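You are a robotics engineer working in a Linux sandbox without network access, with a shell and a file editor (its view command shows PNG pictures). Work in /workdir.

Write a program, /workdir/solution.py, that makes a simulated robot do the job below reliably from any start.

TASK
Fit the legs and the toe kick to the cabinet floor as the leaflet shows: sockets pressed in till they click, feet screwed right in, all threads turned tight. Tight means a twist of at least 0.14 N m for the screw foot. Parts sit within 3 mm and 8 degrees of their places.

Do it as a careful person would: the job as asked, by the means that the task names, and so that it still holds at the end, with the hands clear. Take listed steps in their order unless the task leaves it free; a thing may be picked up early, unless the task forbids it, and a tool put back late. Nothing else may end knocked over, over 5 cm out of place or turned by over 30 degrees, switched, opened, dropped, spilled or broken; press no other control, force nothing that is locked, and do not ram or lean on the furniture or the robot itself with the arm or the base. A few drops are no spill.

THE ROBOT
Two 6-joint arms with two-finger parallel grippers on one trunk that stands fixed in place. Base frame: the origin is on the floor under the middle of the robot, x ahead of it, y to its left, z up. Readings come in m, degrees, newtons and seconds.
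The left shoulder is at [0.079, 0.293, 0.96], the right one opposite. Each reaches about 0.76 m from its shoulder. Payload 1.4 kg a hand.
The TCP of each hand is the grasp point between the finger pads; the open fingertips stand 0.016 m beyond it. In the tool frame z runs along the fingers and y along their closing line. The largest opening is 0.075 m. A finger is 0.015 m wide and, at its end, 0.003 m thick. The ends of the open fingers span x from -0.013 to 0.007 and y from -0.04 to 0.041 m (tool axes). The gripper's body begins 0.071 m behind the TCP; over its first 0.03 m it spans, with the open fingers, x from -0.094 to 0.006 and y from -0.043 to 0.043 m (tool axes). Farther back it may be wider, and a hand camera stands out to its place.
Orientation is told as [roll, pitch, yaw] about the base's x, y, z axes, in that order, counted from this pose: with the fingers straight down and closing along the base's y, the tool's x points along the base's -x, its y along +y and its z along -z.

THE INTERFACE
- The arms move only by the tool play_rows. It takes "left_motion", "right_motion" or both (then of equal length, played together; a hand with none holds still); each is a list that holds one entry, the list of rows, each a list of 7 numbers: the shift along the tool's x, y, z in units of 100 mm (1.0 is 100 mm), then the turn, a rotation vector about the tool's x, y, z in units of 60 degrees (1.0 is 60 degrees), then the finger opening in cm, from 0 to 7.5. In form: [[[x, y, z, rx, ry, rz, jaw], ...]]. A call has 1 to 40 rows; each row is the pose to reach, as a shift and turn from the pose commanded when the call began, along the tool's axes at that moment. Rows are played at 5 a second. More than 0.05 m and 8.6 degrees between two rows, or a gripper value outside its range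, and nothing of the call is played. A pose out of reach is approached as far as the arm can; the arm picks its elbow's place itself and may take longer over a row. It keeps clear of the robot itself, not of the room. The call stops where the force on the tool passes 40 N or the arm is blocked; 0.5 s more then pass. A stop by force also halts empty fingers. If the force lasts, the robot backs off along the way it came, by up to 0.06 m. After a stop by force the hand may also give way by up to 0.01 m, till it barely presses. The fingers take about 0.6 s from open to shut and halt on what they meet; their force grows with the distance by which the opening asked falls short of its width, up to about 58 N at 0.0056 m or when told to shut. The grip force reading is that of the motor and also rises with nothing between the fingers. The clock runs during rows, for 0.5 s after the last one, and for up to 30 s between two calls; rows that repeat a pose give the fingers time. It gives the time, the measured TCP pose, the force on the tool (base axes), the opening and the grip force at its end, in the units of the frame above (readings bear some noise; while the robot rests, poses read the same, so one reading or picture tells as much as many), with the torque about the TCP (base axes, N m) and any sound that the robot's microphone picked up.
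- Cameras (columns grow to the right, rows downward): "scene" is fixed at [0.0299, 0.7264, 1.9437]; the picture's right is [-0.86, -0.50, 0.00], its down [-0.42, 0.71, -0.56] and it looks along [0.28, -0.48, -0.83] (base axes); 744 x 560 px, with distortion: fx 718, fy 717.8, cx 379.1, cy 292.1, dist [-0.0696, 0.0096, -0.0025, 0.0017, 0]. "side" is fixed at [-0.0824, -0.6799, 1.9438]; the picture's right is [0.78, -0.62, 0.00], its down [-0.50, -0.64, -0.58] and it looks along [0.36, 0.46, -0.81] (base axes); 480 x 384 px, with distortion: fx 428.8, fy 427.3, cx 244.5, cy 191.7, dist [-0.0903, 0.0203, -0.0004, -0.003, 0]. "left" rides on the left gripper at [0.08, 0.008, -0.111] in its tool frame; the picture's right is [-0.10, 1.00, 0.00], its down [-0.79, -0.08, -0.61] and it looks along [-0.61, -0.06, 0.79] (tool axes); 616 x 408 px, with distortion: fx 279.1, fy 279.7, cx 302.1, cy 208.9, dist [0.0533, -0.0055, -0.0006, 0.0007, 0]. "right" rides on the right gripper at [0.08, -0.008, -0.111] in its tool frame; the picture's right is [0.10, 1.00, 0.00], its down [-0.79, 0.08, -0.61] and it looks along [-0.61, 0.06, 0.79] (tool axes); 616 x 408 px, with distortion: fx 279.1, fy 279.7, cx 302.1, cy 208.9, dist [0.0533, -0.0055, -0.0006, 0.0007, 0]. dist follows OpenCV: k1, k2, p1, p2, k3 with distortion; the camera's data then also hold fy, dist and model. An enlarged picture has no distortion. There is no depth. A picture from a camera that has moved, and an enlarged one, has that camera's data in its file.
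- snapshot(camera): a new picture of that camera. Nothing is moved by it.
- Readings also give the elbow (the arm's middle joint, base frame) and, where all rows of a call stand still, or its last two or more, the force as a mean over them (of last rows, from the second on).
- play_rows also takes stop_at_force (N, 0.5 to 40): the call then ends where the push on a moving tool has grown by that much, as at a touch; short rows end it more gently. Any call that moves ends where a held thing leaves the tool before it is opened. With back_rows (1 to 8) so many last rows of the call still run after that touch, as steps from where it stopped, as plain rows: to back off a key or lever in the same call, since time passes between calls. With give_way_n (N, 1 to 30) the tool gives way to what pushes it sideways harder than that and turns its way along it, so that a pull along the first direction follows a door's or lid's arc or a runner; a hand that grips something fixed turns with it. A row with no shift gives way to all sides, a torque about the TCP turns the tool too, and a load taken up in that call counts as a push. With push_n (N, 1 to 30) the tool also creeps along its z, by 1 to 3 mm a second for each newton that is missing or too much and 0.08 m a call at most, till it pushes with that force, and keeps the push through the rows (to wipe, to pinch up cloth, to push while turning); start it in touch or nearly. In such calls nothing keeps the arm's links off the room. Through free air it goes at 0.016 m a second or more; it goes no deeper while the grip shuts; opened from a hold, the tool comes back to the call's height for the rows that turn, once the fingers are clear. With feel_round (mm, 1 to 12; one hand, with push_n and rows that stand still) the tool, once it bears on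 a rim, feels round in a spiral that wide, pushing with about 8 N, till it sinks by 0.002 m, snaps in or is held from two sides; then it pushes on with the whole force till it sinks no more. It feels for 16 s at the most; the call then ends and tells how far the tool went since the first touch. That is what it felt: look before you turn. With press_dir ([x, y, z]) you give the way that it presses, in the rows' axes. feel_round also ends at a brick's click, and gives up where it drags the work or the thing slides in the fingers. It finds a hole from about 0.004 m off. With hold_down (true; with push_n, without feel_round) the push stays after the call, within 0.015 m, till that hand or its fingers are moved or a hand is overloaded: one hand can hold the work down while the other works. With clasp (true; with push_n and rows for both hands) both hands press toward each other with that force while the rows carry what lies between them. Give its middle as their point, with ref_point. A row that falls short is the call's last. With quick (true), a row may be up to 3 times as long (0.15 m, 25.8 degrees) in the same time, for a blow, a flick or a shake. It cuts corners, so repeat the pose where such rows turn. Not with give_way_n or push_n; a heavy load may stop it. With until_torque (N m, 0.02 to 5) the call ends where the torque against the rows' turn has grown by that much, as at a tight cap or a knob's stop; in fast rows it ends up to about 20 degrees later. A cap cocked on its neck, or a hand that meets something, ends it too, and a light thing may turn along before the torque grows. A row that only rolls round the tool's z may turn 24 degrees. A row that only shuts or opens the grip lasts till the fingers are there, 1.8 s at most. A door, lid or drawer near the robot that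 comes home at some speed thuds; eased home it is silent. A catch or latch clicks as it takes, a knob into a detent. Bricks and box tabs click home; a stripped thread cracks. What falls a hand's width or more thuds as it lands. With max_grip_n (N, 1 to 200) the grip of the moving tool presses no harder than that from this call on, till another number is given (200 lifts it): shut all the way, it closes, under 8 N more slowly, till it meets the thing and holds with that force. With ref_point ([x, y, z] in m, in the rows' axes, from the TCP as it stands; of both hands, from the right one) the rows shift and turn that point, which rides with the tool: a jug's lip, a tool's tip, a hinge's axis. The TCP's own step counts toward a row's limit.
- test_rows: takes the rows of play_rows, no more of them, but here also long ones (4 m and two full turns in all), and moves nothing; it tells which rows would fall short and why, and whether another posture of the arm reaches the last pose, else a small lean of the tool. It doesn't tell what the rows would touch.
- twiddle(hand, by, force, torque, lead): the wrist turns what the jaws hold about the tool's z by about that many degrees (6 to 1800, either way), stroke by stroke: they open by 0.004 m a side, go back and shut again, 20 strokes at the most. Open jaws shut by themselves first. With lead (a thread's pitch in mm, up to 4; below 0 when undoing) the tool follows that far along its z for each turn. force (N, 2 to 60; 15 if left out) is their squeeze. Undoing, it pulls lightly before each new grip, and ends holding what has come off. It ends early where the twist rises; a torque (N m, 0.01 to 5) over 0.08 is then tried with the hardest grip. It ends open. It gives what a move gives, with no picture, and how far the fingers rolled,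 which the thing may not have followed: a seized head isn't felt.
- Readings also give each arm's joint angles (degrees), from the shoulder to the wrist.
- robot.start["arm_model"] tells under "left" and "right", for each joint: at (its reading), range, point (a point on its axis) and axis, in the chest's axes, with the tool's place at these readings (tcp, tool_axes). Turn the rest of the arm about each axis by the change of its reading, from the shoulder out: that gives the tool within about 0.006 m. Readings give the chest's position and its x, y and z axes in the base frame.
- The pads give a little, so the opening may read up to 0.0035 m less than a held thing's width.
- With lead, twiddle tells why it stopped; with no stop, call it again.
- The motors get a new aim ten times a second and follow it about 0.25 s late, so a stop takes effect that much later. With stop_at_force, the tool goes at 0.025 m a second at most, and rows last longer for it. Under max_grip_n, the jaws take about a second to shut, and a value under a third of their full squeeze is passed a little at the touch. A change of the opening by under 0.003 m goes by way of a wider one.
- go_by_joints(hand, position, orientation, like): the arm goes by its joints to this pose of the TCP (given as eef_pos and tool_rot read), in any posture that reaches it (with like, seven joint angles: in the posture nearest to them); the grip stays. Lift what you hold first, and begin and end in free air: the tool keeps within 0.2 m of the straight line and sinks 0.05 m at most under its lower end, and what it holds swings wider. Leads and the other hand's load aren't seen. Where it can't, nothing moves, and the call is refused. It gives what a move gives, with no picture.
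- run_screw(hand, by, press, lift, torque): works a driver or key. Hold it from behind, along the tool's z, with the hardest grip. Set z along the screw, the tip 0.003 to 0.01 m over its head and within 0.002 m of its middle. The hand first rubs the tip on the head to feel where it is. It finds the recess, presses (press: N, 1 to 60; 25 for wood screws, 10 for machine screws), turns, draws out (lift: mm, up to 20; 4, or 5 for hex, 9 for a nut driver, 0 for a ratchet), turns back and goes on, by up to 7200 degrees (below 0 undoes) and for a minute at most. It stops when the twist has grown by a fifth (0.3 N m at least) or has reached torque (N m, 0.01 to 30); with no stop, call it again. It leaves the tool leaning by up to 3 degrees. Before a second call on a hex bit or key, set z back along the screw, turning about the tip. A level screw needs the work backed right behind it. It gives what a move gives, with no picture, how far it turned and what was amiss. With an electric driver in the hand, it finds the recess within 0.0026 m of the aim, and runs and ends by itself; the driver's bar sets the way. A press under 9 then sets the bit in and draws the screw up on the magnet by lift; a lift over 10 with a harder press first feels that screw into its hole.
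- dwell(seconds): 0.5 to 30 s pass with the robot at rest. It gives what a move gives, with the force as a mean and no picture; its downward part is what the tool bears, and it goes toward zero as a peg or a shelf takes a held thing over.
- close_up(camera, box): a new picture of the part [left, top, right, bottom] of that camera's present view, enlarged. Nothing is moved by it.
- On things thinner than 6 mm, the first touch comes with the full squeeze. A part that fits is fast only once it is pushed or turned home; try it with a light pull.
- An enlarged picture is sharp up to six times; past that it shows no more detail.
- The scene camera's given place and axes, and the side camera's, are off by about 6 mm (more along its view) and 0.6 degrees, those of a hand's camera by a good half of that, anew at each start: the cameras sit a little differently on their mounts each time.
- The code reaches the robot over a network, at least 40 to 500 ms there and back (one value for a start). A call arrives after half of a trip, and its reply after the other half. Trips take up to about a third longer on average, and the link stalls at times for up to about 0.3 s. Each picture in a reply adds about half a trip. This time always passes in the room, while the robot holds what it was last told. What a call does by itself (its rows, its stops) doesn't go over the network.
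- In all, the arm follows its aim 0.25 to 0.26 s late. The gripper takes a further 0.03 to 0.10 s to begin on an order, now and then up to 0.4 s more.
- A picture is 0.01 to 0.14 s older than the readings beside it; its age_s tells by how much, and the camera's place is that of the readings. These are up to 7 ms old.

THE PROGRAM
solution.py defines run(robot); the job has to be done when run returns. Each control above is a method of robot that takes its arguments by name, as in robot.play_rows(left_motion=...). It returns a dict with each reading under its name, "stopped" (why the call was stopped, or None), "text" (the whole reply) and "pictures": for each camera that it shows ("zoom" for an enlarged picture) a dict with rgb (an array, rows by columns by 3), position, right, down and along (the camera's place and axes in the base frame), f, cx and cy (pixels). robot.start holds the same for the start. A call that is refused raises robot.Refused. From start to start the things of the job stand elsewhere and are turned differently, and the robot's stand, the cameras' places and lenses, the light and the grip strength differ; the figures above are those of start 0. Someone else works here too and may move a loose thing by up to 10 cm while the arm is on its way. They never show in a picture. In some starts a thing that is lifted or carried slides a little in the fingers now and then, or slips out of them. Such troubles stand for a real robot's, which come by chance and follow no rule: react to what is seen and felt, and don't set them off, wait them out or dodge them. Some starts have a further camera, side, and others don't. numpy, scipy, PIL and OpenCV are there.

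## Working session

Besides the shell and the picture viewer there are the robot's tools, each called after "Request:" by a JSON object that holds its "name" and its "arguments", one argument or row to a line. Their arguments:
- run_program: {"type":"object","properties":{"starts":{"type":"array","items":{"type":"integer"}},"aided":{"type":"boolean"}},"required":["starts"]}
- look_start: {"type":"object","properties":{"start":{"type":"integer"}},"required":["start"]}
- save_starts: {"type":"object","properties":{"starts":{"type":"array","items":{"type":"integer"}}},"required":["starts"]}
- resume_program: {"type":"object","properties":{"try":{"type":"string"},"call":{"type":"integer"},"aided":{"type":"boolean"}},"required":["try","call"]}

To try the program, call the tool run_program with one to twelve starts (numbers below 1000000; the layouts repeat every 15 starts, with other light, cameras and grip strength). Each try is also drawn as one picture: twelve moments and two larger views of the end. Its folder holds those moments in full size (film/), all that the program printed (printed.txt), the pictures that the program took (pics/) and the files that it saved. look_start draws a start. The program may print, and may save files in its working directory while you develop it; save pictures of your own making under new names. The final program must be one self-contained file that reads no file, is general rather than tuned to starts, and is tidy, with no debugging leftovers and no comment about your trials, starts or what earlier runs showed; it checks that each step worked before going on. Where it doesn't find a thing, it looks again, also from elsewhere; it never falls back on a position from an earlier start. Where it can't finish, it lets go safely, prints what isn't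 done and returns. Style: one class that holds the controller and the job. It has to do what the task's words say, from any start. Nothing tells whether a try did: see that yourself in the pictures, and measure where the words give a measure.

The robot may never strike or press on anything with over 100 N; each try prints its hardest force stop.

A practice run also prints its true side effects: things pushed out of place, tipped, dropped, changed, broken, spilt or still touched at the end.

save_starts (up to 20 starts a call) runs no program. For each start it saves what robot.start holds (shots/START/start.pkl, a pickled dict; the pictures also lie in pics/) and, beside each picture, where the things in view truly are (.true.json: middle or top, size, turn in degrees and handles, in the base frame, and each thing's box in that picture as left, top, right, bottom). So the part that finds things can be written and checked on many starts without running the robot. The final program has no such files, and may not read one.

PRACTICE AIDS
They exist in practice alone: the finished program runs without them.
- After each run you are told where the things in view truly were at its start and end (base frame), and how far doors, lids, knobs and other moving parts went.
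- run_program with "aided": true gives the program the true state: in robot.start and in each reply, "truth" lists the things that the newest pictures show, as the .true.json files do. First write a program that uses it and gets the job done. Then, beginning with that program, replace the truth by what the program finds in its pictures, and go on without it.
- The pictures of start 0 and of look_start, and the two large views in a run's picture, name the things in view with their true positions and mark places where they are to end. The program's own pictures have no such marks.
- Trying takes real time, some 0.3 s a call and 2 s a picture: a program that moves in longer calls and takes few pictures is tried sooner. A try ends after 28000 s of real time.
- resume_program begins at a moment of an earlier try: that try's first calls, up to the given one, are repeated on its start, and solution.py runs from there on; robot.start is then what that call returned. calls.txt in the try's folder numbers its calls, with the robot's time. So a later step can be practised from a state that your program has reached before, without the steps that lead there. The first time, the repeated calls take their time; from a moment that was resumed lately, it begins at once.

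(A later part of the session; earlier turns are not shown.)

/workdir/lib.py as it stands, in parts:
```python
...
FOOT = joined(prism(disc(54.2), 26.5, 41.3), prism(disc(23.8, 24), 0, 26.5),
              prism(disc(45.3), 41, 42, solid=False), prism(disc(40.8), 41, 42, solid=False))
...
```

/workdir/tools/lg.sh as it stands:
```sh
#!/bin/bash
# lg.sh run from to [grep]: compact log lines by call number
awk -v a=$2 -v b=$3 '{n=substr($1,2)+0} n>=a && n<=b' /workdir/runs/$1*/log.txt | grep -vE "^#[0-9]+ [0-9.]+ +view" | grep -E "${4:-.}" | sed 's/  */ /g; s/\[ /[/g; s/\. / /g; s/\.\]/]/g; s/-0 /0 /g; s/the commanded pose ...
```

```bash
cd /workdir; W=170 tools/lg.sh 021_start60 547 556; W=170 tools/lg.sh 021_start71 608 616;  cat tools/taps.py; python3 tools/taps.py '021*' foot | cut -c1-200
```

```text
#547 838.5 fit107 regard_load<take_aim FOOT v[127] moved [-0.1 0.1 0 0.2 0.2 -0.1] at [75.8 117.6 140.2 0.2 0.7 44.8] score 0.78 n 74
#547 838.5 fit108 take_aim<deliver TUBE v[127] moved [3.1 1.7 0.3 -0.4 0 0 ] at [77.6 122.5 24.8 -0.3 0.3 90 ] score 0.74 n 97
#548 840.3 r tap<feel_in 4 load [76 122.2 121.5] off [-1.5 -1 1.9 0 0.1 0 ] F [1.3 0.7 0.2] T [0 0.03 -0.01] gap 52.2 57.8
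#549 841.5 r tap<feel_in 3 load [75.9 122.7 112.9] off [8.4 8.4 26.1 3 -3.5 0.2] F [3.6 3.7 5.8] T [-0.16 0.22 0.05] gap 52.2 57.7
#549 841.5 tap tap [-1.6 -0.5 -2.6]
#550 842.9 r tap<feel_in 4 load [76.8 123.7 117.2] off [-1.7 -0.1 -0.7 0.1 0 0.1] F [0.3 0.1 0 ] T [0 0.04 0.02] gap 52.2 58.0
#551 844.3 r tap<feel_in 3 load [76.8 123.2 112.8] off [8.6 8.6 27.8 2.8 -3.2 0.1] F [6 5.1 5.2] T [-0.23 0.26 0.04] gap 52.2 58.0
#551 844.3 tap tap [-1.7 -0.5 -1.1]
#552 845.7 r tap<feel_in 4 load [78.1 124 117 ] off [-1.2 -0.2 -0.8 -0.1 0.2 0 ] F [1.4 1.6 -0.5] T [-0.03 0.07 0.02] gap 52.2 58.3
#553 846.9 r tap<feel_in 3 load [78.1 123.5 112.6] off [9 8.4 27.6 2.5 -3 0.2] F [5.8 3.6 6.5] T [-0.19 0.25 0 ] gap 52.2 58.1
#553 846.9 tap tap [-1.2 -0.7 -1.2]
#554 848.4 r tap<feel_in 4 load [79.5 124.6 114.4] off [-0.2 -0.5 -3.4 -0.3 0.4 0 ] F [4.4 4.1 1.1] T [-0.05 0.08 0.01] gap 52.2 57.6
#555 849.6 r tap<feel_in 3 load [79.7 124.3 111.7] off [9.8 8.1 26.7 2.6 -3 0.1] F [-1.6 -0.4 5.9] T [-0.07 0.15 -0.05] gap 52.2 57.6
#555 849.6 tap tap [-0.2 -0.9 -2.1]
#556 851.0 r tap<feel_in 4 load [79.4 124.5 114.2] off [1.2 2 -3.6 0.2 -0.1 0.1] F [9.3 7.4 -0.4] T [-0.01 0.03 -0.06] gap 52.2 57.5
#608 1048.6 fit122 regard_load<take_aim FOOT v[115] moved [0.4 0.4 0 0 -0.4 0 ] at [-77 118.5 139.3 -0.5 0.1 59.9] score 0.76 n 73
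#608 1048.6 fit123 take_aim<deliver TUBE v[115] moved [-0.3 0.8 0.1 -0.2 0.2 0 ] at [-75.8 122.1 24.6 -0.2 0.2 -0.3] score 0.84 n 87
#609 1050.7 r tap<feel_in 4 load [-74.7 122.1 120.5] off [0.7 -0.4 1 0.1 -0.1 0 ] F [-1.1 0.5 1.2] T [-0.05 -0.01 -0.03] gap 52.2 54.8
#610 1052.0 r tap<feel_in 3 load [-77.5 119.3 112.2] off [6.4 10.4 20.5 3.4 -2.1 0.1] F [1.8 2.8 5.6] T [-0.28 0.2 0.05] gap 52.2 55.1
#610 1052.0 tap tap [-2.1 -3.2 -3.3]
#611 1053.6 r tap<feel_in 4 load [-75.5 121.1 114.5] off [-0.6 -2.3 -2.9 -0.7 0.5 -0.1] F [-0.1 -0.6 0.3] T [-0.04 0.01 -0.01] gap 52.2 55.2
#612 1055.0 r tap<feel_in 3 load [-76.6 121.2 111.2] off [6.5 11.1 21.6 3.3 -2.1 0.1] F [-2.6 -4.4 6.1] T [-0.16 0.11 0.05] gap 52.2 54.8
#612 1055.0 tap tap [-2 -2.5 -2.3]
#613 1056.5 r tap<feel_in 4 load [-75 122.6 116.2] off [-0.9 -1.9 -1.3 -0.5 0.3 0 ] F [0.1 0.3 0.3] T [-0.07 0.03 -0.03] gap 52.2 54.6
#614 1057.8 r tap<feel_in 3 load [-75.9 122.4 111.1] off [6.5 11.3 21.5 3.2 -2.1 0.1] F [-2.5 -6.7 6.6] T [-0.1 0.11 0.1 ] gap 52.2 54.6
#614 1057.8 tap tap [-2 -2.3 -2.4]
#615 1059.4 r tap<feel_in 4 load [-73.8 123.9 113.7] off [-0.4 -1.5 -3.8 -0.7 0.4 0 ] F [1.5 3.3 1.6] T [-0.16 0.06 -0.05] gap 52.2 54.7
#616 1060.7 r tap<feel_in 3 load [-74.3 124.7 111.9] off [7.2 12.5 22.2 3.2 -2.2 0.2] F [-1 -1.5 8.1] T [-0.31 0.2 0.03] gap 52.2 55.0
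#616 1060.7 tap tap [-1.1 -1 -1.6]
import re,sys,glob,numpy as np
def arr(s): return np.array(s.replace('[','').replace(']','').split(),float)
kind=sys.argv[2]
for d in sorted(glob.glob(f'/workdir/runs/{sys.argv[1]}_start*')):
    cur=None
    for l in open(d+'/log.txt'):
        m=re.search(r'regard_load<take_aim (\w+)',l)
        if m: cur=dict(kind=m[1],taps=[],n=l.split()[0]); continue
        if not cur: continue
        m=re.search(r' (\w) tap<feel_in \d+ load (\[.*?\]).* q (\[.*?\])',l)
        if m: cur['q']=m[1]+str(arr(m[3]).astype(int)[1:4]); cur['p']=arr(m[2])
        m=re.search(r'tap tap (\[.*?\])',l)
        if m: cur['taps'].append(cur['p'])
        m=re.search(r'bear<push_home \d+ load (\[.*?\])',l)
        if m: cur['end']=arr(m[1])
        m=re.search(r'leave_on_leg<deliver \w+ v.*at (\[.*?\]) score (\S+)',l)
        if m:
            if cur['kind']==kind:
                e={'FOOT':115.5,'TUBE':46,'SOCKET':18,'CLIP':115.5}[kind]
                print(d[-2:],cur['n'],cur.get('q'),'z',' '.join('%.1f'%(t[2]-e) for t in cur['taps']),'| end %.1f'%(cur.get('end',[0,0,0])[2]-e),'seen %.1f'%(arr(m[1])[2]-e),m[2],'xy',np.round((cur['taps'][-1]-cur['taps'][0])[:2],1) if len(cur['taps'])>1 else '')
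            cur=None
```

```bash
cd /workdir; python3 - <<'E'
import re,glob,numpy as np
def arr(s): return np.array(s.replace('[','').replace(']','').split(),float)
rows=[]
for d in sorted(glob.glob('/workdir/runs/0[12][189]_start*')):
    cur=None; pitch=None
    try: f=open(d+'/log.txt')
    except: continue
    for l in f:
        m=re.search(r'GRASP \w+ foot .* pitch (\d+)',l)
        if m: pitch=int(m[1])
        m=re.search(r'regard_load<take_aim FOOT',l)
        if m and not cur: cur=dict(taps=[],n=l.split()[0],p=None); continue
        if not cur: continue
        m=re.search(r' (\w) tap<feel_in \d+ load (\[.*?\])',l)
        if m: cur['p']=arr(m[2]); cur['h']=m[1]
        if 'tap tap' in l: cur['taps'].append(cur['p'])
        m=re.search(r'bear<push_home \d+ load (\[.*?\])',l)
        if m: cur['end']=arr(m[1])
        m=re.search(r'leave_on_leg<deliver \w+ v.*at (\[.*?\]) score (\S+)',l)
        if m or 'TROUBLE' in l:
            rows.append((pitch,'%s %s %s p%d z %s | end %.1f seen %s'%(d[-11:-8]+d[-2:],cur['n'],cur.get('h'),pitch,' '.join('%.1f'%(t[2]-115.5) for t in cur['taps'][:14]),cur.get('end',[0,0,115.5])[2]-115.5,'%.1f %s'%(arr(m[1])[2]-115.5,m[2]) if m else 'TROUBLE'))); cur=None
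rows.sort(key=lambda r:r[0])
low=[r for r in rows if r[0]<18]
print(len(rows),len(low))
for p,t in rows:
    if p>=18 or t.count(' ')>10: print(t)
z=np.array([float(t.split('|')[0].split()[-1]) for p,t in low]); print(np.sort(z))
E
```

```text
113 52
01831 #299 r p0 z -5.9 | end -6.1 seen -5.9 0.86
01832 #306 r p0 z -5.2 | end -6.2 seen -5.8 0.85
01832 #461 r p0 z -6.6 | end -6.7 seen -5.4 0.86
01832 #530 r p0 z -5.4 | end -6.4 seen -5.3 0.88
01833 #680 r p0 z -6.2 | end -6.3 seen -6.4 0.85
01835 #404 r p0 z -6.5 | end -6.5 seen -6.0 0.87
01842 #506 r p0 z -6.3 | end -6.5 seen -6.4 0.89
01948 #460 r p0 z -6.8 | end -6.9 seen -6.4 0.89
01953 #481 r p0 z -7.0 | end -6.8 seen -6.2 0.87
01954 #612 r p0 z -6.8 | end -6.7 seen -6.3 0.86
01955 #342 r p0 z -5.9 | end -6.1 seen -6.0 0.84
01959 #532 r p0 z -6.6 | end -6.6 seen -6.4 0.88
02152 #532 r p0 z -6.1 | end -6.1 seen -6.2 0.89
02160 #478 r p0 z -6.5 | end -6.2 seen -6.5 0.87
02161 #500 r p0 z -5.2 | end -5.2 seen -5.4 0.84
02161 #642 r p0 z -6.3 | end -6.3 seen -6.1 0.85
02165 #510 r p0 z -6.7 | end -6.9 seen -6.0 0.89
01957 #472 r p1 z -5.7 | end -5.9 seen -5.8 0.89
01831 #458 r p5 z -6.5 | end -6.5 seen -6.1 0.86
01831 #526 r p5 z -5.9 | end -6.0 seen -6.0 0.85
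01835 #263 r p5 z -6.1 | end -6.1 seen -5.4 0.84
01835 #473 r p5 z -6.0 | end -6.5 seen -5.6 0.87
01836 #328 r p5 z -5.2 | end -6.3 seen -5.9 0.85
01841 #315 r p5 z -6.0 | end -6.2 seen -5.8 0.86
01843 #335 r p5 z -5.4 | end -5.7 seen -6.3 0.85
01945 #514 r p5 z -5.6 | end -5.5 seen -6.0 0.89
01951 #371 r p5 z -6.7 | end -6.6 seen -6.7 0.86
01955 #484 r p5 z -6.1 | end -6.1 seen -6.1 0.85
01958 #361 r p5 z -5.4 | end -5.9 seen -6.2 0.84
02152 #375 r p5 z -4.7 | end -5.2 seen -4.9 0.87
02161 #710 r p5 z -5.5 | end -6.0 seen -6.5 0.84
02165 #346 r p5 z -6.4 | end -6.3 seen -5.9 0.86
02165 #580 r p5 z -6.6 | end -6.4 seen -6.2 0.86
02168 #623 r p5 z -6.2 | end -6.5 seen -6.2 0.89
02171 #396 r p5 z -5.9 | end -6.0 seen -5.5 0.87
02171 #538 r p5 z -7.2 | end -6.9 seen -6.3 0.88
02172 #705 r p6 z -6.4 | end -6.4 seen -6.1 0.90
01839 #503 r p10 z -6.5 | end -6.4 seen -6.0 0.85
01842 #577 r p10 z 1.6 1.2 0.9 1.4 1.2 0.9 1.2 1.3 1.1 1.4 1.8 1.1 1.7 1.2 | end -7.1 seen -5.6 0.85
01948 #315 r p10 z -7.0 | end -6.7 seen -6.2 0.83
01951 #534 r p10 z -6.4 | end -6.5 seen -6.3 0.84
01957 #542 r p10 z 0.2 0.9 0.6 0.4 1.0 0.6 1.0 0.3 0.9 0.7 0.9 1.3 1.2 1.4 | end -6.1 seen -6.4 0.84
01959 #384 r p10 z -5.9 | end -6.6 seen -6.1 0.82
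02172 #775 r p10 z 2.2 2.2 2.7 2.3 2.6 2.1 2.2 1.9 1.9 2.4 2.6 2.8 2.3 2.4 | end -6.9 seen -6.4 0.85
01833 #538 r p15 z -5.2 | end -5.7 seen -5.3 0.84
01839 #299 r p15 z -5.3 | end -5.6 seen -5.5 0.84
01948 #528 r p15 z -5.6 | end -6.6 seen -5.3 0.90
01954 #454 r p15 z -5.9 | end -5.9 seen -5.2 0.82
02152 #464 r p15 z -4.3 | end -4.2 seen -4.4 0.88
02169 #528 r p15 z -6.0 | end -5.6 seen -5.3 0.83
02152 #601 r p16 z -4.9 | end -5.2 seen -4.5 0.77
02168 #804 r p17 z -4.0 | end -4.4 seen -2.7 0.73
01833 #750 r p20 z -6.3 | end -6.4 seen -4.9 0.87
01842 #332 r p20 z -0.9 -4.7 | end -6.1 seen -6.0 0.84
01945 #434 r p20 z -5.0 | end -4.8 seen -4.4 0.82
01945 #662 r p20 z -5.6 | end -5.8 seen -5.8 0.86
01949 #384 r p20 z -5.8 | end -6.0 seen -5.4 0.81
01953 #397 r p20 z -6.2 | end -6.6 seen -6.2 0.85
01957 #293 r p20 z -5.2 | end -5.2 seen -5.7 0.83
02160 #398 r p20 z -0.8 -1.4 -5.3 | end -5.8 seen -5.4 0.84
02160 #664 r p20 z -5.4 | end -5.5 seen -5.3 0.88
02164 #431 r p20 z -4.9 | end -5.4 seen -5.1 0.82
02168 #540 r p20 z -1.0 -5.9 | end -5.6 seen -5.6 0.85
02172 #528 r p20 z -0.9 -5.3 | end -5.9 seen -5.0 0.82
01953 #659 r p22 z -5.3 | end -4.8 seen -3.8 0.80
01831 #369 r p25 z -5.1 | end -4.9 seen -5.4 0.86
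01832 #375 r p25 z -1.3 -2.3 -7.0 | end -6.6 seen -4.8 0.82
01955 #409 r p25 z -1.3 -2.4 | end -2.3 seen -6.1 0.83
02161 #570 r p25 z -5.3 | end -5.0 seen -4.9 0.87
01835 #332 r p26 z -5.6 | end -6.0 seen -4.9 0.85
02165 #437 r p26 z -1.0 -6.3 | end -6.0 seen -5.6 0.87
01841 #385 r p30 z -6.4 | end -5.9 seen -4.3 0.84
01843 #405 r p30 z -4.5 | end -5.0 seen -5.6 0.86
01958 #431 r p30 z -2.2 | end -2.2 seen 0.1 0.18
01958 #463 r p30 z -1.1 -5.2 | end -5.2 seen -6.1 0.86
02169 #682 r p30 z -2.1 -6.2 | end -6.1 seen -5.4 0.83
02171 #466 r p30 z -4.8 | end -5.7 seen -4.7 0.85
01833 #607 r p35 z -5.2 | end -5.1 seen -3.4 0.81
01834 #312 r p35 z -0.8 -4.6 | end -5.2 seen -4.3 0.86
01836 #471 r p35 z -2.7 | end -2.2 seen -5.4 0.84
01839 #371 r p35 z -5.3 | end -5.7 seen -4.9 0.85
01842 #412 r p35 z -5.1 | end -5.3 seen -4.5 0.86
01948 #384 r p35 z -1.2 -1.5 -6.3 | end -6.1 seen -4.9 0.86
01954 #528 r p35 z -4.7 | end -5.2 seen -5.0 0.86
01955 #553 r p35 z -1.7 -1.9 -1.7 -1.5 -1.6 -1.6 -1.6 -1.8 -2.0 -1.6 -2.2 -1.7 -2.2 | end -2.1 seen -5.3 0.73
01957 #370 r p35 z -1.1 -1.9 -5.1 | end -6.1 seen -5.9 0.84
02169 #601 r p35 z -1.9 -5.9 | end -5.7 seen -5.4 0.84
02172 #608 r p35 z -6.1 | end -5.9 seen -4.8 0.85
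01834 #392 r p40 z -4.3 | end -4.8 seen -4.5 0.86
01836 #397 r p40 z -4.8 | end -5.7 seen -5.1 0.80
01949 #462 r p40 z -4.8 | end -5.3 seen -5.3 0.83
01949 #619 r p40 z -4.6 | end -4.6 seen -4.2 0.74
01951 #441 r p40 z -1.5 -1.2 -1.6 -2.6 -2.2 -1.8 -2.4 -2.4 -3.0 -2.7 -2.0 -6.9 | end -7.0 seen -6.0 0.74
01959 #452 r p40 z -4.9 | end -5.8 seen -5.8 0.85
02164 #526 r p40 z -4.4 | end -4.7 seen -5.3 0.80
01836 #561 l p45 z -4.9 | end -5.3 seen -3.2 0.74
01841 #457 r p45 z -4.5 | end -5.1 seen -3.2 0.84
01843 #488 l p45 z -4.9 | end -5.3 seen -3.6 0.69
01945 #583 r p45 z 1.4 2.2 -2.7 | end -3.5 seen -2.4 0.73
01951 #630 l p45 z -4.0 | end -4.0 seen -3.9 0.70
01958 #649 l p45 z -1.5 -4.9 | end -5.1 seen -3.3 0.80
02160 #547 r p45 z -2.6 -2.7 -2.9 -3.8 -3.9 -2.9 -3.2 -3.1 -3.0 -2.5 -3.9 -3.4 -2.9 -3.1 | end 0.0 seen TROUBLE
02171 #608 r p45 z -3.3 -4.3 -4.4 -3.6 -3.5 -3.7 -3.3 -3.5 -3.7 -3.8 1.3 -4.0 -4.3 -3.9 | end 0.0 seen TROUBLE
01949 #550 r p48 z -6.5 | end -6.3 seen -6.5 0.91
02168 #712 l p48 z -6.3 | end -6.5 seen -5.9 0.92
01834 #491 r p49 z -6.1 | end -6.3 seen -5.9 0.89
01958 #565 l p49 z -6.6 | end -6.8 seen -6.9 0.86
01959 #603 r p49 z -4.6 | end -4.6 seen -3.2 0.78
02164 #614 r p49 z -5.9 | end -6.1 seen -6.4 0.91
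01954 #711 r p50 z -4.3 | end -4.1 seen -3.2 0.77
02164 #683 r p50 z -5.2 | end -4.9 seen -2.3 0.70
02169 #782 r p50 z -3.9 | end -4.2 seen -3.3 0.77
01953 #571 l p53 z -6.3 | end -6.7 seen -6.7 0.91
[-7.2 -7.  -7.  -6.8 -6.8 -6.7 -6.7 -6.6 -6.6 -6.6 -6.5 -6.5 -6.5 -6.5
 -6.4 -6.4 -6.4 -6.3 -6.3 -6.2 -6.2 -6.1 -6.1 -6.1 -6.  -6.  -6.  -5.9
 -5.9 -5.9 -5.9 -5.9 -5.9 -5.7 -5.6 -5.6 -5.5 -5.4 -5.4 -5.4 -5.3 -5.2
 -5.2 -5.2 -5.2 -4.9 -4.7 -4.3 -4.   1.2  1.4  2.4]
```

```bash
cd /workdir && ls && wc -l src/*.py
```

```text
__pycache__
build.sh
dev
lib.py
old
pics
runs
shots
solution.py
src
start0
tools
   233 src/a_geometry.py
   128 src/b_camera.py
   199 src/c_shapes.py
    75 src/d_parts.py
   175 src/e_search.py
   281 src/f_plan.py
   280 src/j_control.py
   170 src/k_survey.py
   194 src/l_handle.py
   263 src/m_job.py
   290 src/n_kick.py
     4 src/z_run.py
  2292 total
```

```bash
cd /workdir && cat src/m_job.py
```

```text
    # ------------------------------------------------------------------------------------------------ the legs

    def advance(self, name):
        """Brings one part of a kind to its leg, or does what has to come before that."""
        legs = LEGS[self.open_legs(name)]
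        strays = [thing for thing in self.loose if thing.kind.name in LEG_PARTS
                  and np.linalg.norm(legs - middle_of(thing)[:2], axis=1).min() < 70 * MM]
        parts = strays[:1] or self.things(name)
        if not parts:
            self.doubts = []
            raise RuntimeError(f"no {name} is to be seen")
        fitting = parts[0].kind.name == name
        grasp = self.plan(parts, fitting) or self.make_way(parts, legs, fitting)
        arm = grasp and self.fetch(grasp)
        if arm:
            self.deliver(arm, grasp.prospects)

    def nip_for(self, parts, without=()):
        """The best way to draw one of some parts nearer, of those that no hand can grasp; or None."""
        far = [part for part in parts if np.isinf(grasp_table(self.arms, part.kind, part.pose, self.bodies(part, *without)).min())]
        nips_found = [best_nip(self.arms, part, self.bodies(part, *without)) for part in far or parts * (self.setbacks > 2)]
        return min(filter(None, nips_found), key=lambda nip: nip.cost, default=None)

    def make_way(self, parts, legs, fitting):
        """Where none of some parts can be brought to its place: draws one nearer, or stands the toe kick elsewhere, or
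        gives the grasp with which to take another part out of the way."""
        places = np.vstack([[middle_of(part) for part in parts], np.c_[legs, [FLOOR_TOP] * len(legs)]])
        others = [thing for thing in self.loose if thing.kind.name != "holder" and all(thing is not part for part in parts)
                  and apart(thing.pose, KICK_READY) > 20 * MM]
        others = sorted(others, key=lambda thing: distances(places, [(thing.kind.shape, thing.pose)], 0.3).min())[:4]
        nip = self.nip_for(parts)
        options = [(nip.cost, None)] if nip else []
        for group in [[other] for other in others] + [others] * (len(others) > 1):
            way = self.plan(parts, fitting, group) or self.nip_for(parts, group)
            options += [(way.cost + 50 * len(group) ** 2 * (len(group) > 1) + STAGING * (1 + 2 * other.kind.large), other)
                        for other in group if way]
        for _, other in sorted(options, key=lambda option: option[0]):
            if other is None:
                return self.draw_nearer(nip)
            if other.kind.large:
                return self.stand_kick(other)
            grasp = self.plan([other], False, reserved=[(middle_of(part), 0.17) for part in parts])
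            if grasp:
                return grasp
        for part in parts:
            self.doubts.append(middle_of(part))
            self.forget(part)
        raise RuntimeError(f"no {parts[0].kind.name} can be brought to its place")

    def deliver(self, arm, prospects):
        """Fits the part in the hand where it can go straight to a leg; else sets it down."""
        kind = arm.load.kind
        for _ in range(2):
            cost, goal = self.best_place(arm, prospects.goals, prospects.goal_costs, kind.entry - kind.seat + HOVER)
            cost += blindness(inverse(arm.load.grip))
            if np.isinf(cost) or cost > self.best_place(arm, prospects.rests, prospects.rest_costs, RISE)[0] + 4:
                break
            leg = int(np.linalg.norm(LEGS - goal[:2, 3], axis=1).argmin())
            entry = self.take_aim(arm, leg, shift(z=kind.entry - kind.seat) @ goal)
            if entry is not None and self.feel_in(arm, entry):
                return self.leave_on_leg(arm, leg)
            self.move(arm, shift(z=kind.entry + HOVER - self.load_pose(arm)[2, 3]) @ true_pose(arm, arm.aim), 0.4)
        self.set_down(arm, prospects)

    def take_aim(self, arm, leg, entry):
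        """Brings a part over its leg and sees both in one picture. Gives the pose in which it should enter, or None
        if it has slid in the fingers so far that the hand can't bring it there."""
        kind = arm.load.kind
        support = self.fitted.get(({"tube": "socket", "clip": "tube", "foot": "tube"}.get(kind.name), leg))
        shape, pose = (support.kind.shape, support.pose) if support else (LEG_HOLES, shift(*LEGS[leg]))
        self.travel(arm, self.load_joints(arm, shift(z=HOVER) @ entry))
        view = self.regard_load(arm, carry(pose, shape.corners))
        spread = np.r_[np.array([2.5, 2.5, 0.2]) * MM, np.array([1, 1, 0] if kind.entry > 0.1 else [0.1, 0.1, 0.5]) * DEG + 1e-4]
        fit = fit_shape([view], shape, pose, spread, [(kind.shape, self.load_pose(arm)), *self.screens(support)])
        if fit and fit.score < FOUND:
            raise RuntimeError("the leg isn't where it was seen")
        if fit:
            entry = shift(*(carry(fit.pose, [(0, 0, kind.entry - pose[2, 3])])[0] - entry[:3, 3])[:2]) @ entry
        cost = pose_costs(arm, (shift(z=kind.seat - kind.entry) @ entry @ inverse(arm.load.grip))[None], arm.load.width,
                          self.bodies(), kind.entry - kind.seat, 25 * DEG)
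        self.trim(arm)
        return entry if np.isfinite(cost[0]) else None

    def tap(self, arm, pose, force):
        """Lowers the load onto a pose and bears on it lightly. Tells where it got to from there."""
        path = np.array([self.load_joints(arm, shift(z=height * MM) @ pose) for height in (10, 10, 7, 4, 1.5, -2, -5)])
        stopped = self.play(arm, path[:4])
        self.trim(arm, 0.6)
        stopped = stopped or self.play(arm, path[4:] + np.outer((0, 0.5, 1), self.leaning(arm, -UP * force, pose[:3, 3])))
        if not self.holds(arm) or (stopped and "reach" not in stopped):
            raise RuntimeError(f"the {arm.load.kind.name} was stopped over its leg: {stopped}")
        return self.load_pose(arm)[:3, 3] - pose[:3, 3]

    def feel_in(self, arm, entry):
        """Taps wherever the opening most likely is, until the part sinks in and goes home. Tells whether it did."""
        kind, sight = arm.load.kind, entry[:3, 3] - self.camera_pose(arm.name)[:3, 3]
        doubt = (np.eye(2) + 0.7 * np.outer(sight[:2], sight[:2]) / sight[2] ** 2) * MM ** 2
        offsets = np.moveaxis(np.mgrid[-32:33, -32:33], 0, -1) * 0.25 * MM
        squares = (offsets @ np.linalg.inv(doubt) * offsets).sum(-1)
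        belief, heights, drift = np.exp(-squares / 2) + 0.03 * np.exp(-squares / 12), [], np.zeros(2)
        for _ in range(14):
            aim = offsets.reshape(-1, 2)[ndimage.gaussian_filter(belief, 3.2).argmax()]
            rim = np.clip(np.median(heights) + 1 * MM, -2 * MM, 4 * MM) if heights else 0.0
            reached = self.tap(arm, shift(*aim - drift, rim) @ entry, 5 if kind.name == "socket" else 3) + (*aim - drift, rim)
            sunk = reached[2] < np.median([-0.7 * MM, *heights]) - kind.dip
            if sunk and self.push_home(arm, shift(*reached[:2]) @ entry):
                return True
            heights.append(reached[2])
            drift = np.clip(drift + 0.4 * (reached[:2] - aim), -3 * MM, 3 * MM)
            belief *= 1 - 0.9 / (1 + np.exp((np.linalg.norm(offsets - reached[:2], axis=-1) - 1 * MM) / (0.2 * MM)))
        return False

    def push_home(self, arm, entry):
        """Presses a socket in until it clicks, or slides another part down as far as it goes. Tells whether it got there."""
        kind = arm.load.kind
        if kind.name == "socket":
            self.clicked = False
            for force in (8, 14, 19, 24, 29, 33):
                stopped = self.bear(arm, shift(z=-6 * MM) @ entry, force)
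                if self.clicked or stopped or (force > 12 and self.load_pose(arm)[2, 3] > kind.entry - 2 * MM):
                    break
            return self.clicked or self.load_pose(arm)[2, 3] < kind.seat + 1 * MM
        seat = shift(z=kind.seat - kind.entry) @ entry
        if kind.name == "clip":
            seat = level(*(self.fitted["tube", int(np.linalg.norm(LEGS - seat[:2, 3], axis=1).argmin())].pose[:2, 3] + seat[:2, 3]) / 2, kind.seat)
        for force, turn in ((3, 0), (4, 4), (4, -4), (6, 8), (6, -8), (9, 0)):
            height = np.inf
            while self.load_pose(arm)[2, 3] < height - 3 * MM:
                height = self.load_pose(arm)[2, 3]
                share = (kind.entry - max(height - (6 if turn else 12) * MM, kind.seat - 2 * MM)) / (kind.entry - kind.seat)
                self.bear(arm, blend(entry, seat, share) @ spin(2, turn * DEG), force)
                if self.load_pose(arm)[2, 3] < kind.seat + 2.5 * MM:
                    return True
        return False

    def leave_on_leg(self, arm, leg):
        """Lets go of a part on its leg, a clip with its tab turned exactly to the front, and checks how it sits."""
        kind = arm.load.kind
        for _ in range(3 * (kind.name == "clip")):
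            self.play(arm, arm.joints[None])
            self.regard_load(arm)
            here = self.load_pose(arm)
            if abs(heading(here)) < 0.8 * DEG:
                break
            self.play(arm, self.load_joints(arm, here @ spin(2, -heading(here)))[None])
        part = SimpleNamespace(kind=kind, pose=level(*self.load_pose(arm)[:2, 3], kind.seat, heading(self.load_pose(arm))))
        self.release(arm, kind.entry - kind.seat + HOVER)
        view = self.photo(arm.name, carry(part.pose, kind.shape.corners), 0.3)
        fit = fit_shape([view], kind.shape, part.pose, np.r_[np.array([1.5, 1.5, 3]) * MM, np.array([1, 1, 3]) * DEG], self.screens())
        if not fit or fit.score < FOUND:
            raise RuntimeError(f"the {kind.name} isn't seen on its leg")
        part.pose = fit.pose
        self.note_on_leg(part, leg, 5 * MM)

    def screw_arc(self, foot):
        """The arm that can turn a foot farthest in one stroke, its grasp, the middle and the angle of the stroke, and
        the turn at which the hand comes and goes."""
        kind, choices = foot.kind, []
        for arm, pitch in itertools.product(self.arms, np.arange(0, 56, 5) * DEG):
            grasp = grasp_poses(kind.grip * UP, 0, pitch, BACKS[0] * np.sin(pitch))
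            base = carry(arm.stand, [arm.links.base])[0]
            yaws = np.arctan2(*(foot.pose[:2, 3] - base[:2])[::-1]) + np.arange(115, -116, -5) * DEG
            poses = rigid(about(2, yaws), (*foot.pose[:2, 3], FOOT_HOME)) @ grasp
            turning, leaving = (np.isfinite(pose_costs(arm, poses, OPEN, self.bodies(foot), height - FOOT_HOME, margin=(6 * MM, room)))
                                for height, room in ((kind.seat, 5 * DEG), (OVER_FOOT, 2 * DEG)))
            for run in ndimage.find_objects(ndimage.label(turning)[0]):
                stroke, middle = min(np.ptp(yaws[run]), np.pi), yaws[run].mean()
                merit = stroke * (1 - 0.6 * pitch) - 2 * (len(arm.sightings) < 5)
                if stroke > 17 * DEG and leaving[run].any():
                    choices.append(SimpleNamespace(arm=arm, grasp=grasp, middle=middle, stroke=stroke, merit=merit,
                                                   door=min(middle - yaws[run][leaving[run]], key=abs)))
        if not choices:
            raise RuntimeError("no hand can turn the foot")
        return max(choices, key=lambda choice: choice.merit)

    def arc_joints(self, arc, turns, heights):
        """Joint angles for the hand at a foot, turned clockwise from the middle of its stroke, with the foot at some heights."""
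        places = np.r_[arc.axis, 0] + np.multiply.outer(heights, UP)
        return joints_for(arc.arm, rigid(about(2, arc.middle - np.asarray(turns)), places) @ arc.grasp)[0]

    def screw(self, leg):
        """Screws a foot in with a light grip by as much as the pictures show to be left, then tightens it with a hard one."""
        foot = self.fitted["foot", leg]
        arc = self.screw_arc(foot)
        arm, arc.axis, arc.arm.gap, tight = arc.arm, foot.pose[:2, 3], OPEN, False
        self.travel(arm, self.arc_joints(arc, arc.door, OVER_FOOT))
        for _ in range(10):
            height = self.see_foot(arm, foot)
            if not hasattr(foot, "home"):
                foot.home = np.clip(height - foot.kind.seat, -3 * MM, 3 * MM) + FOOT_HOME
            left = (height - foot.home) / THREAD_PITCH * 2 * np.pi
            if tight and height < foot.home + 2.5 * MM:
                return self.tight.add(leg)
            arc.axis = (foot.pose[:2, 3] + LEGS[leg]) / 2
            self.trim(arm)
            self.follow(arm, self.arc_joints(arc, arc.door, height + np.array([20, 8, 0]) * MM))
            self.trim(arm, 0.5)
            if left > 50 * DEG and not tight:
                height = self.spin_foot(arc, height, left)
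            else:
                tight = self.tighten(arc, height)
                foot.home -= 0.6 * MM * (not tight)
            self.follow(arm, self.arc_joints(arc, arc.door, np.linspace(height, OVER_FOOT, 4)))
        raise RuntimeError("the foot doesn't come right in and tight")

    def see_foot(self, arm, foot):
        """Measures a foot on its tube, and tells the height of its lower end."""
        view = self.photo(arm.name, carry(foot.pose, FOOT.corners), 0.5)
        spread = np.r_[np.array([3, 3, 3]) * MM, 1.5 * DEG, 1.5 * DEG, 1e-4]
        fits = [fit_shape([view], FOOT, level(*foot.pose[:2, 3], z), spread, self.screens(foot), 2)
                for z in np.linspace(FOOT_HOME, foot.kind.seat, 3)]
        fit = best_of(fits)
        if not fit or fit.score < FOUND:
            self.fitted = {key: part for key, part in self.fitted.items() if part is not foot}
            raise RuntimeError("the foot isn't seen on its tube")
        foot.pose = level(*carry(fit.pose, [foot.kind.grip * UP])[0, :2], fit.pose[2, 3])
        return fit.pose[2, 3]

    def swing(self, arc, start, end, heights):
        """Turns the hand about the foot's axis."""
        count = 2 + int(abs(end - start) / (14 * DEG))
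        self.follow(arc.arm, self.arc_joints(arc, np.linspace(start, end, count), np.linspace(*heights, count)), quick=True)

    def grip_foot(self, arm, force):
        self.set_gap(arm, 0, max_grip_n=force)
        if abs(self.width(arm) - KINDS["foot"].width) > 5 * MM:
            raise RuntimeError("the fingers didn't close on the foot")

    def open_hand(self, arm):
        self.play(arm, arm.joints[None])
        self.set_gap(arm, OPEN)

    def spin_foot(self, arc, height, angle):
        """Turns a foot in by an angle, stroke by stroke, with a grip that slips at the stop. Tells how high it should be then."""
        strokes = int(np.ceil(angle / arc.stroke))
        arm, half, now = arc.arm, angle / strokes / 2, arc.door
        for _ in range(strokes):
            self.swing(arc, now, -half, (height, height))
            self.grip_foot(arm, 14)
            lower = height - THREAD_PITCH * half / np.pi
            self.swing(arc, -half, half, (height - 1 * MM, lower - 1 * MM))
            now, height, stalled = half, lower, self.reading[f"{arm.name}_torque"][2] > 0.2
            self.open_hand(arm)
            if stalled:
                break
        self.swing(arc, now, arc.door, (height, height))
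        return height

    def tighten(self, arc, height):
        """Twists a foot with the hardest grip, a little farther each time. Tells whether it stood the twist."""
        arm, tight = arc.arm, False
        turns = np.arange(-1, 1, 3 * DEG / min(arc.stroke / 2, 35 * DEG)) * min(arc.stroke / 2, 35 * DEG)
        self.swing(arc, arc.door, turns[0], (height, height))
        self.grip_foot(arm, 200)
        for turn in turns[1:]:
            self.follow(arm, self.arc_joints(arc, [turn], height - 1 * MM))
            tight = self.reading[f"{arm.name}_torque"][2] > TIGHT
            if tight:
                break
        self.open_hand(arm)
        self.swing(arc, turn, arc.door, (height, height))
        return tight
```

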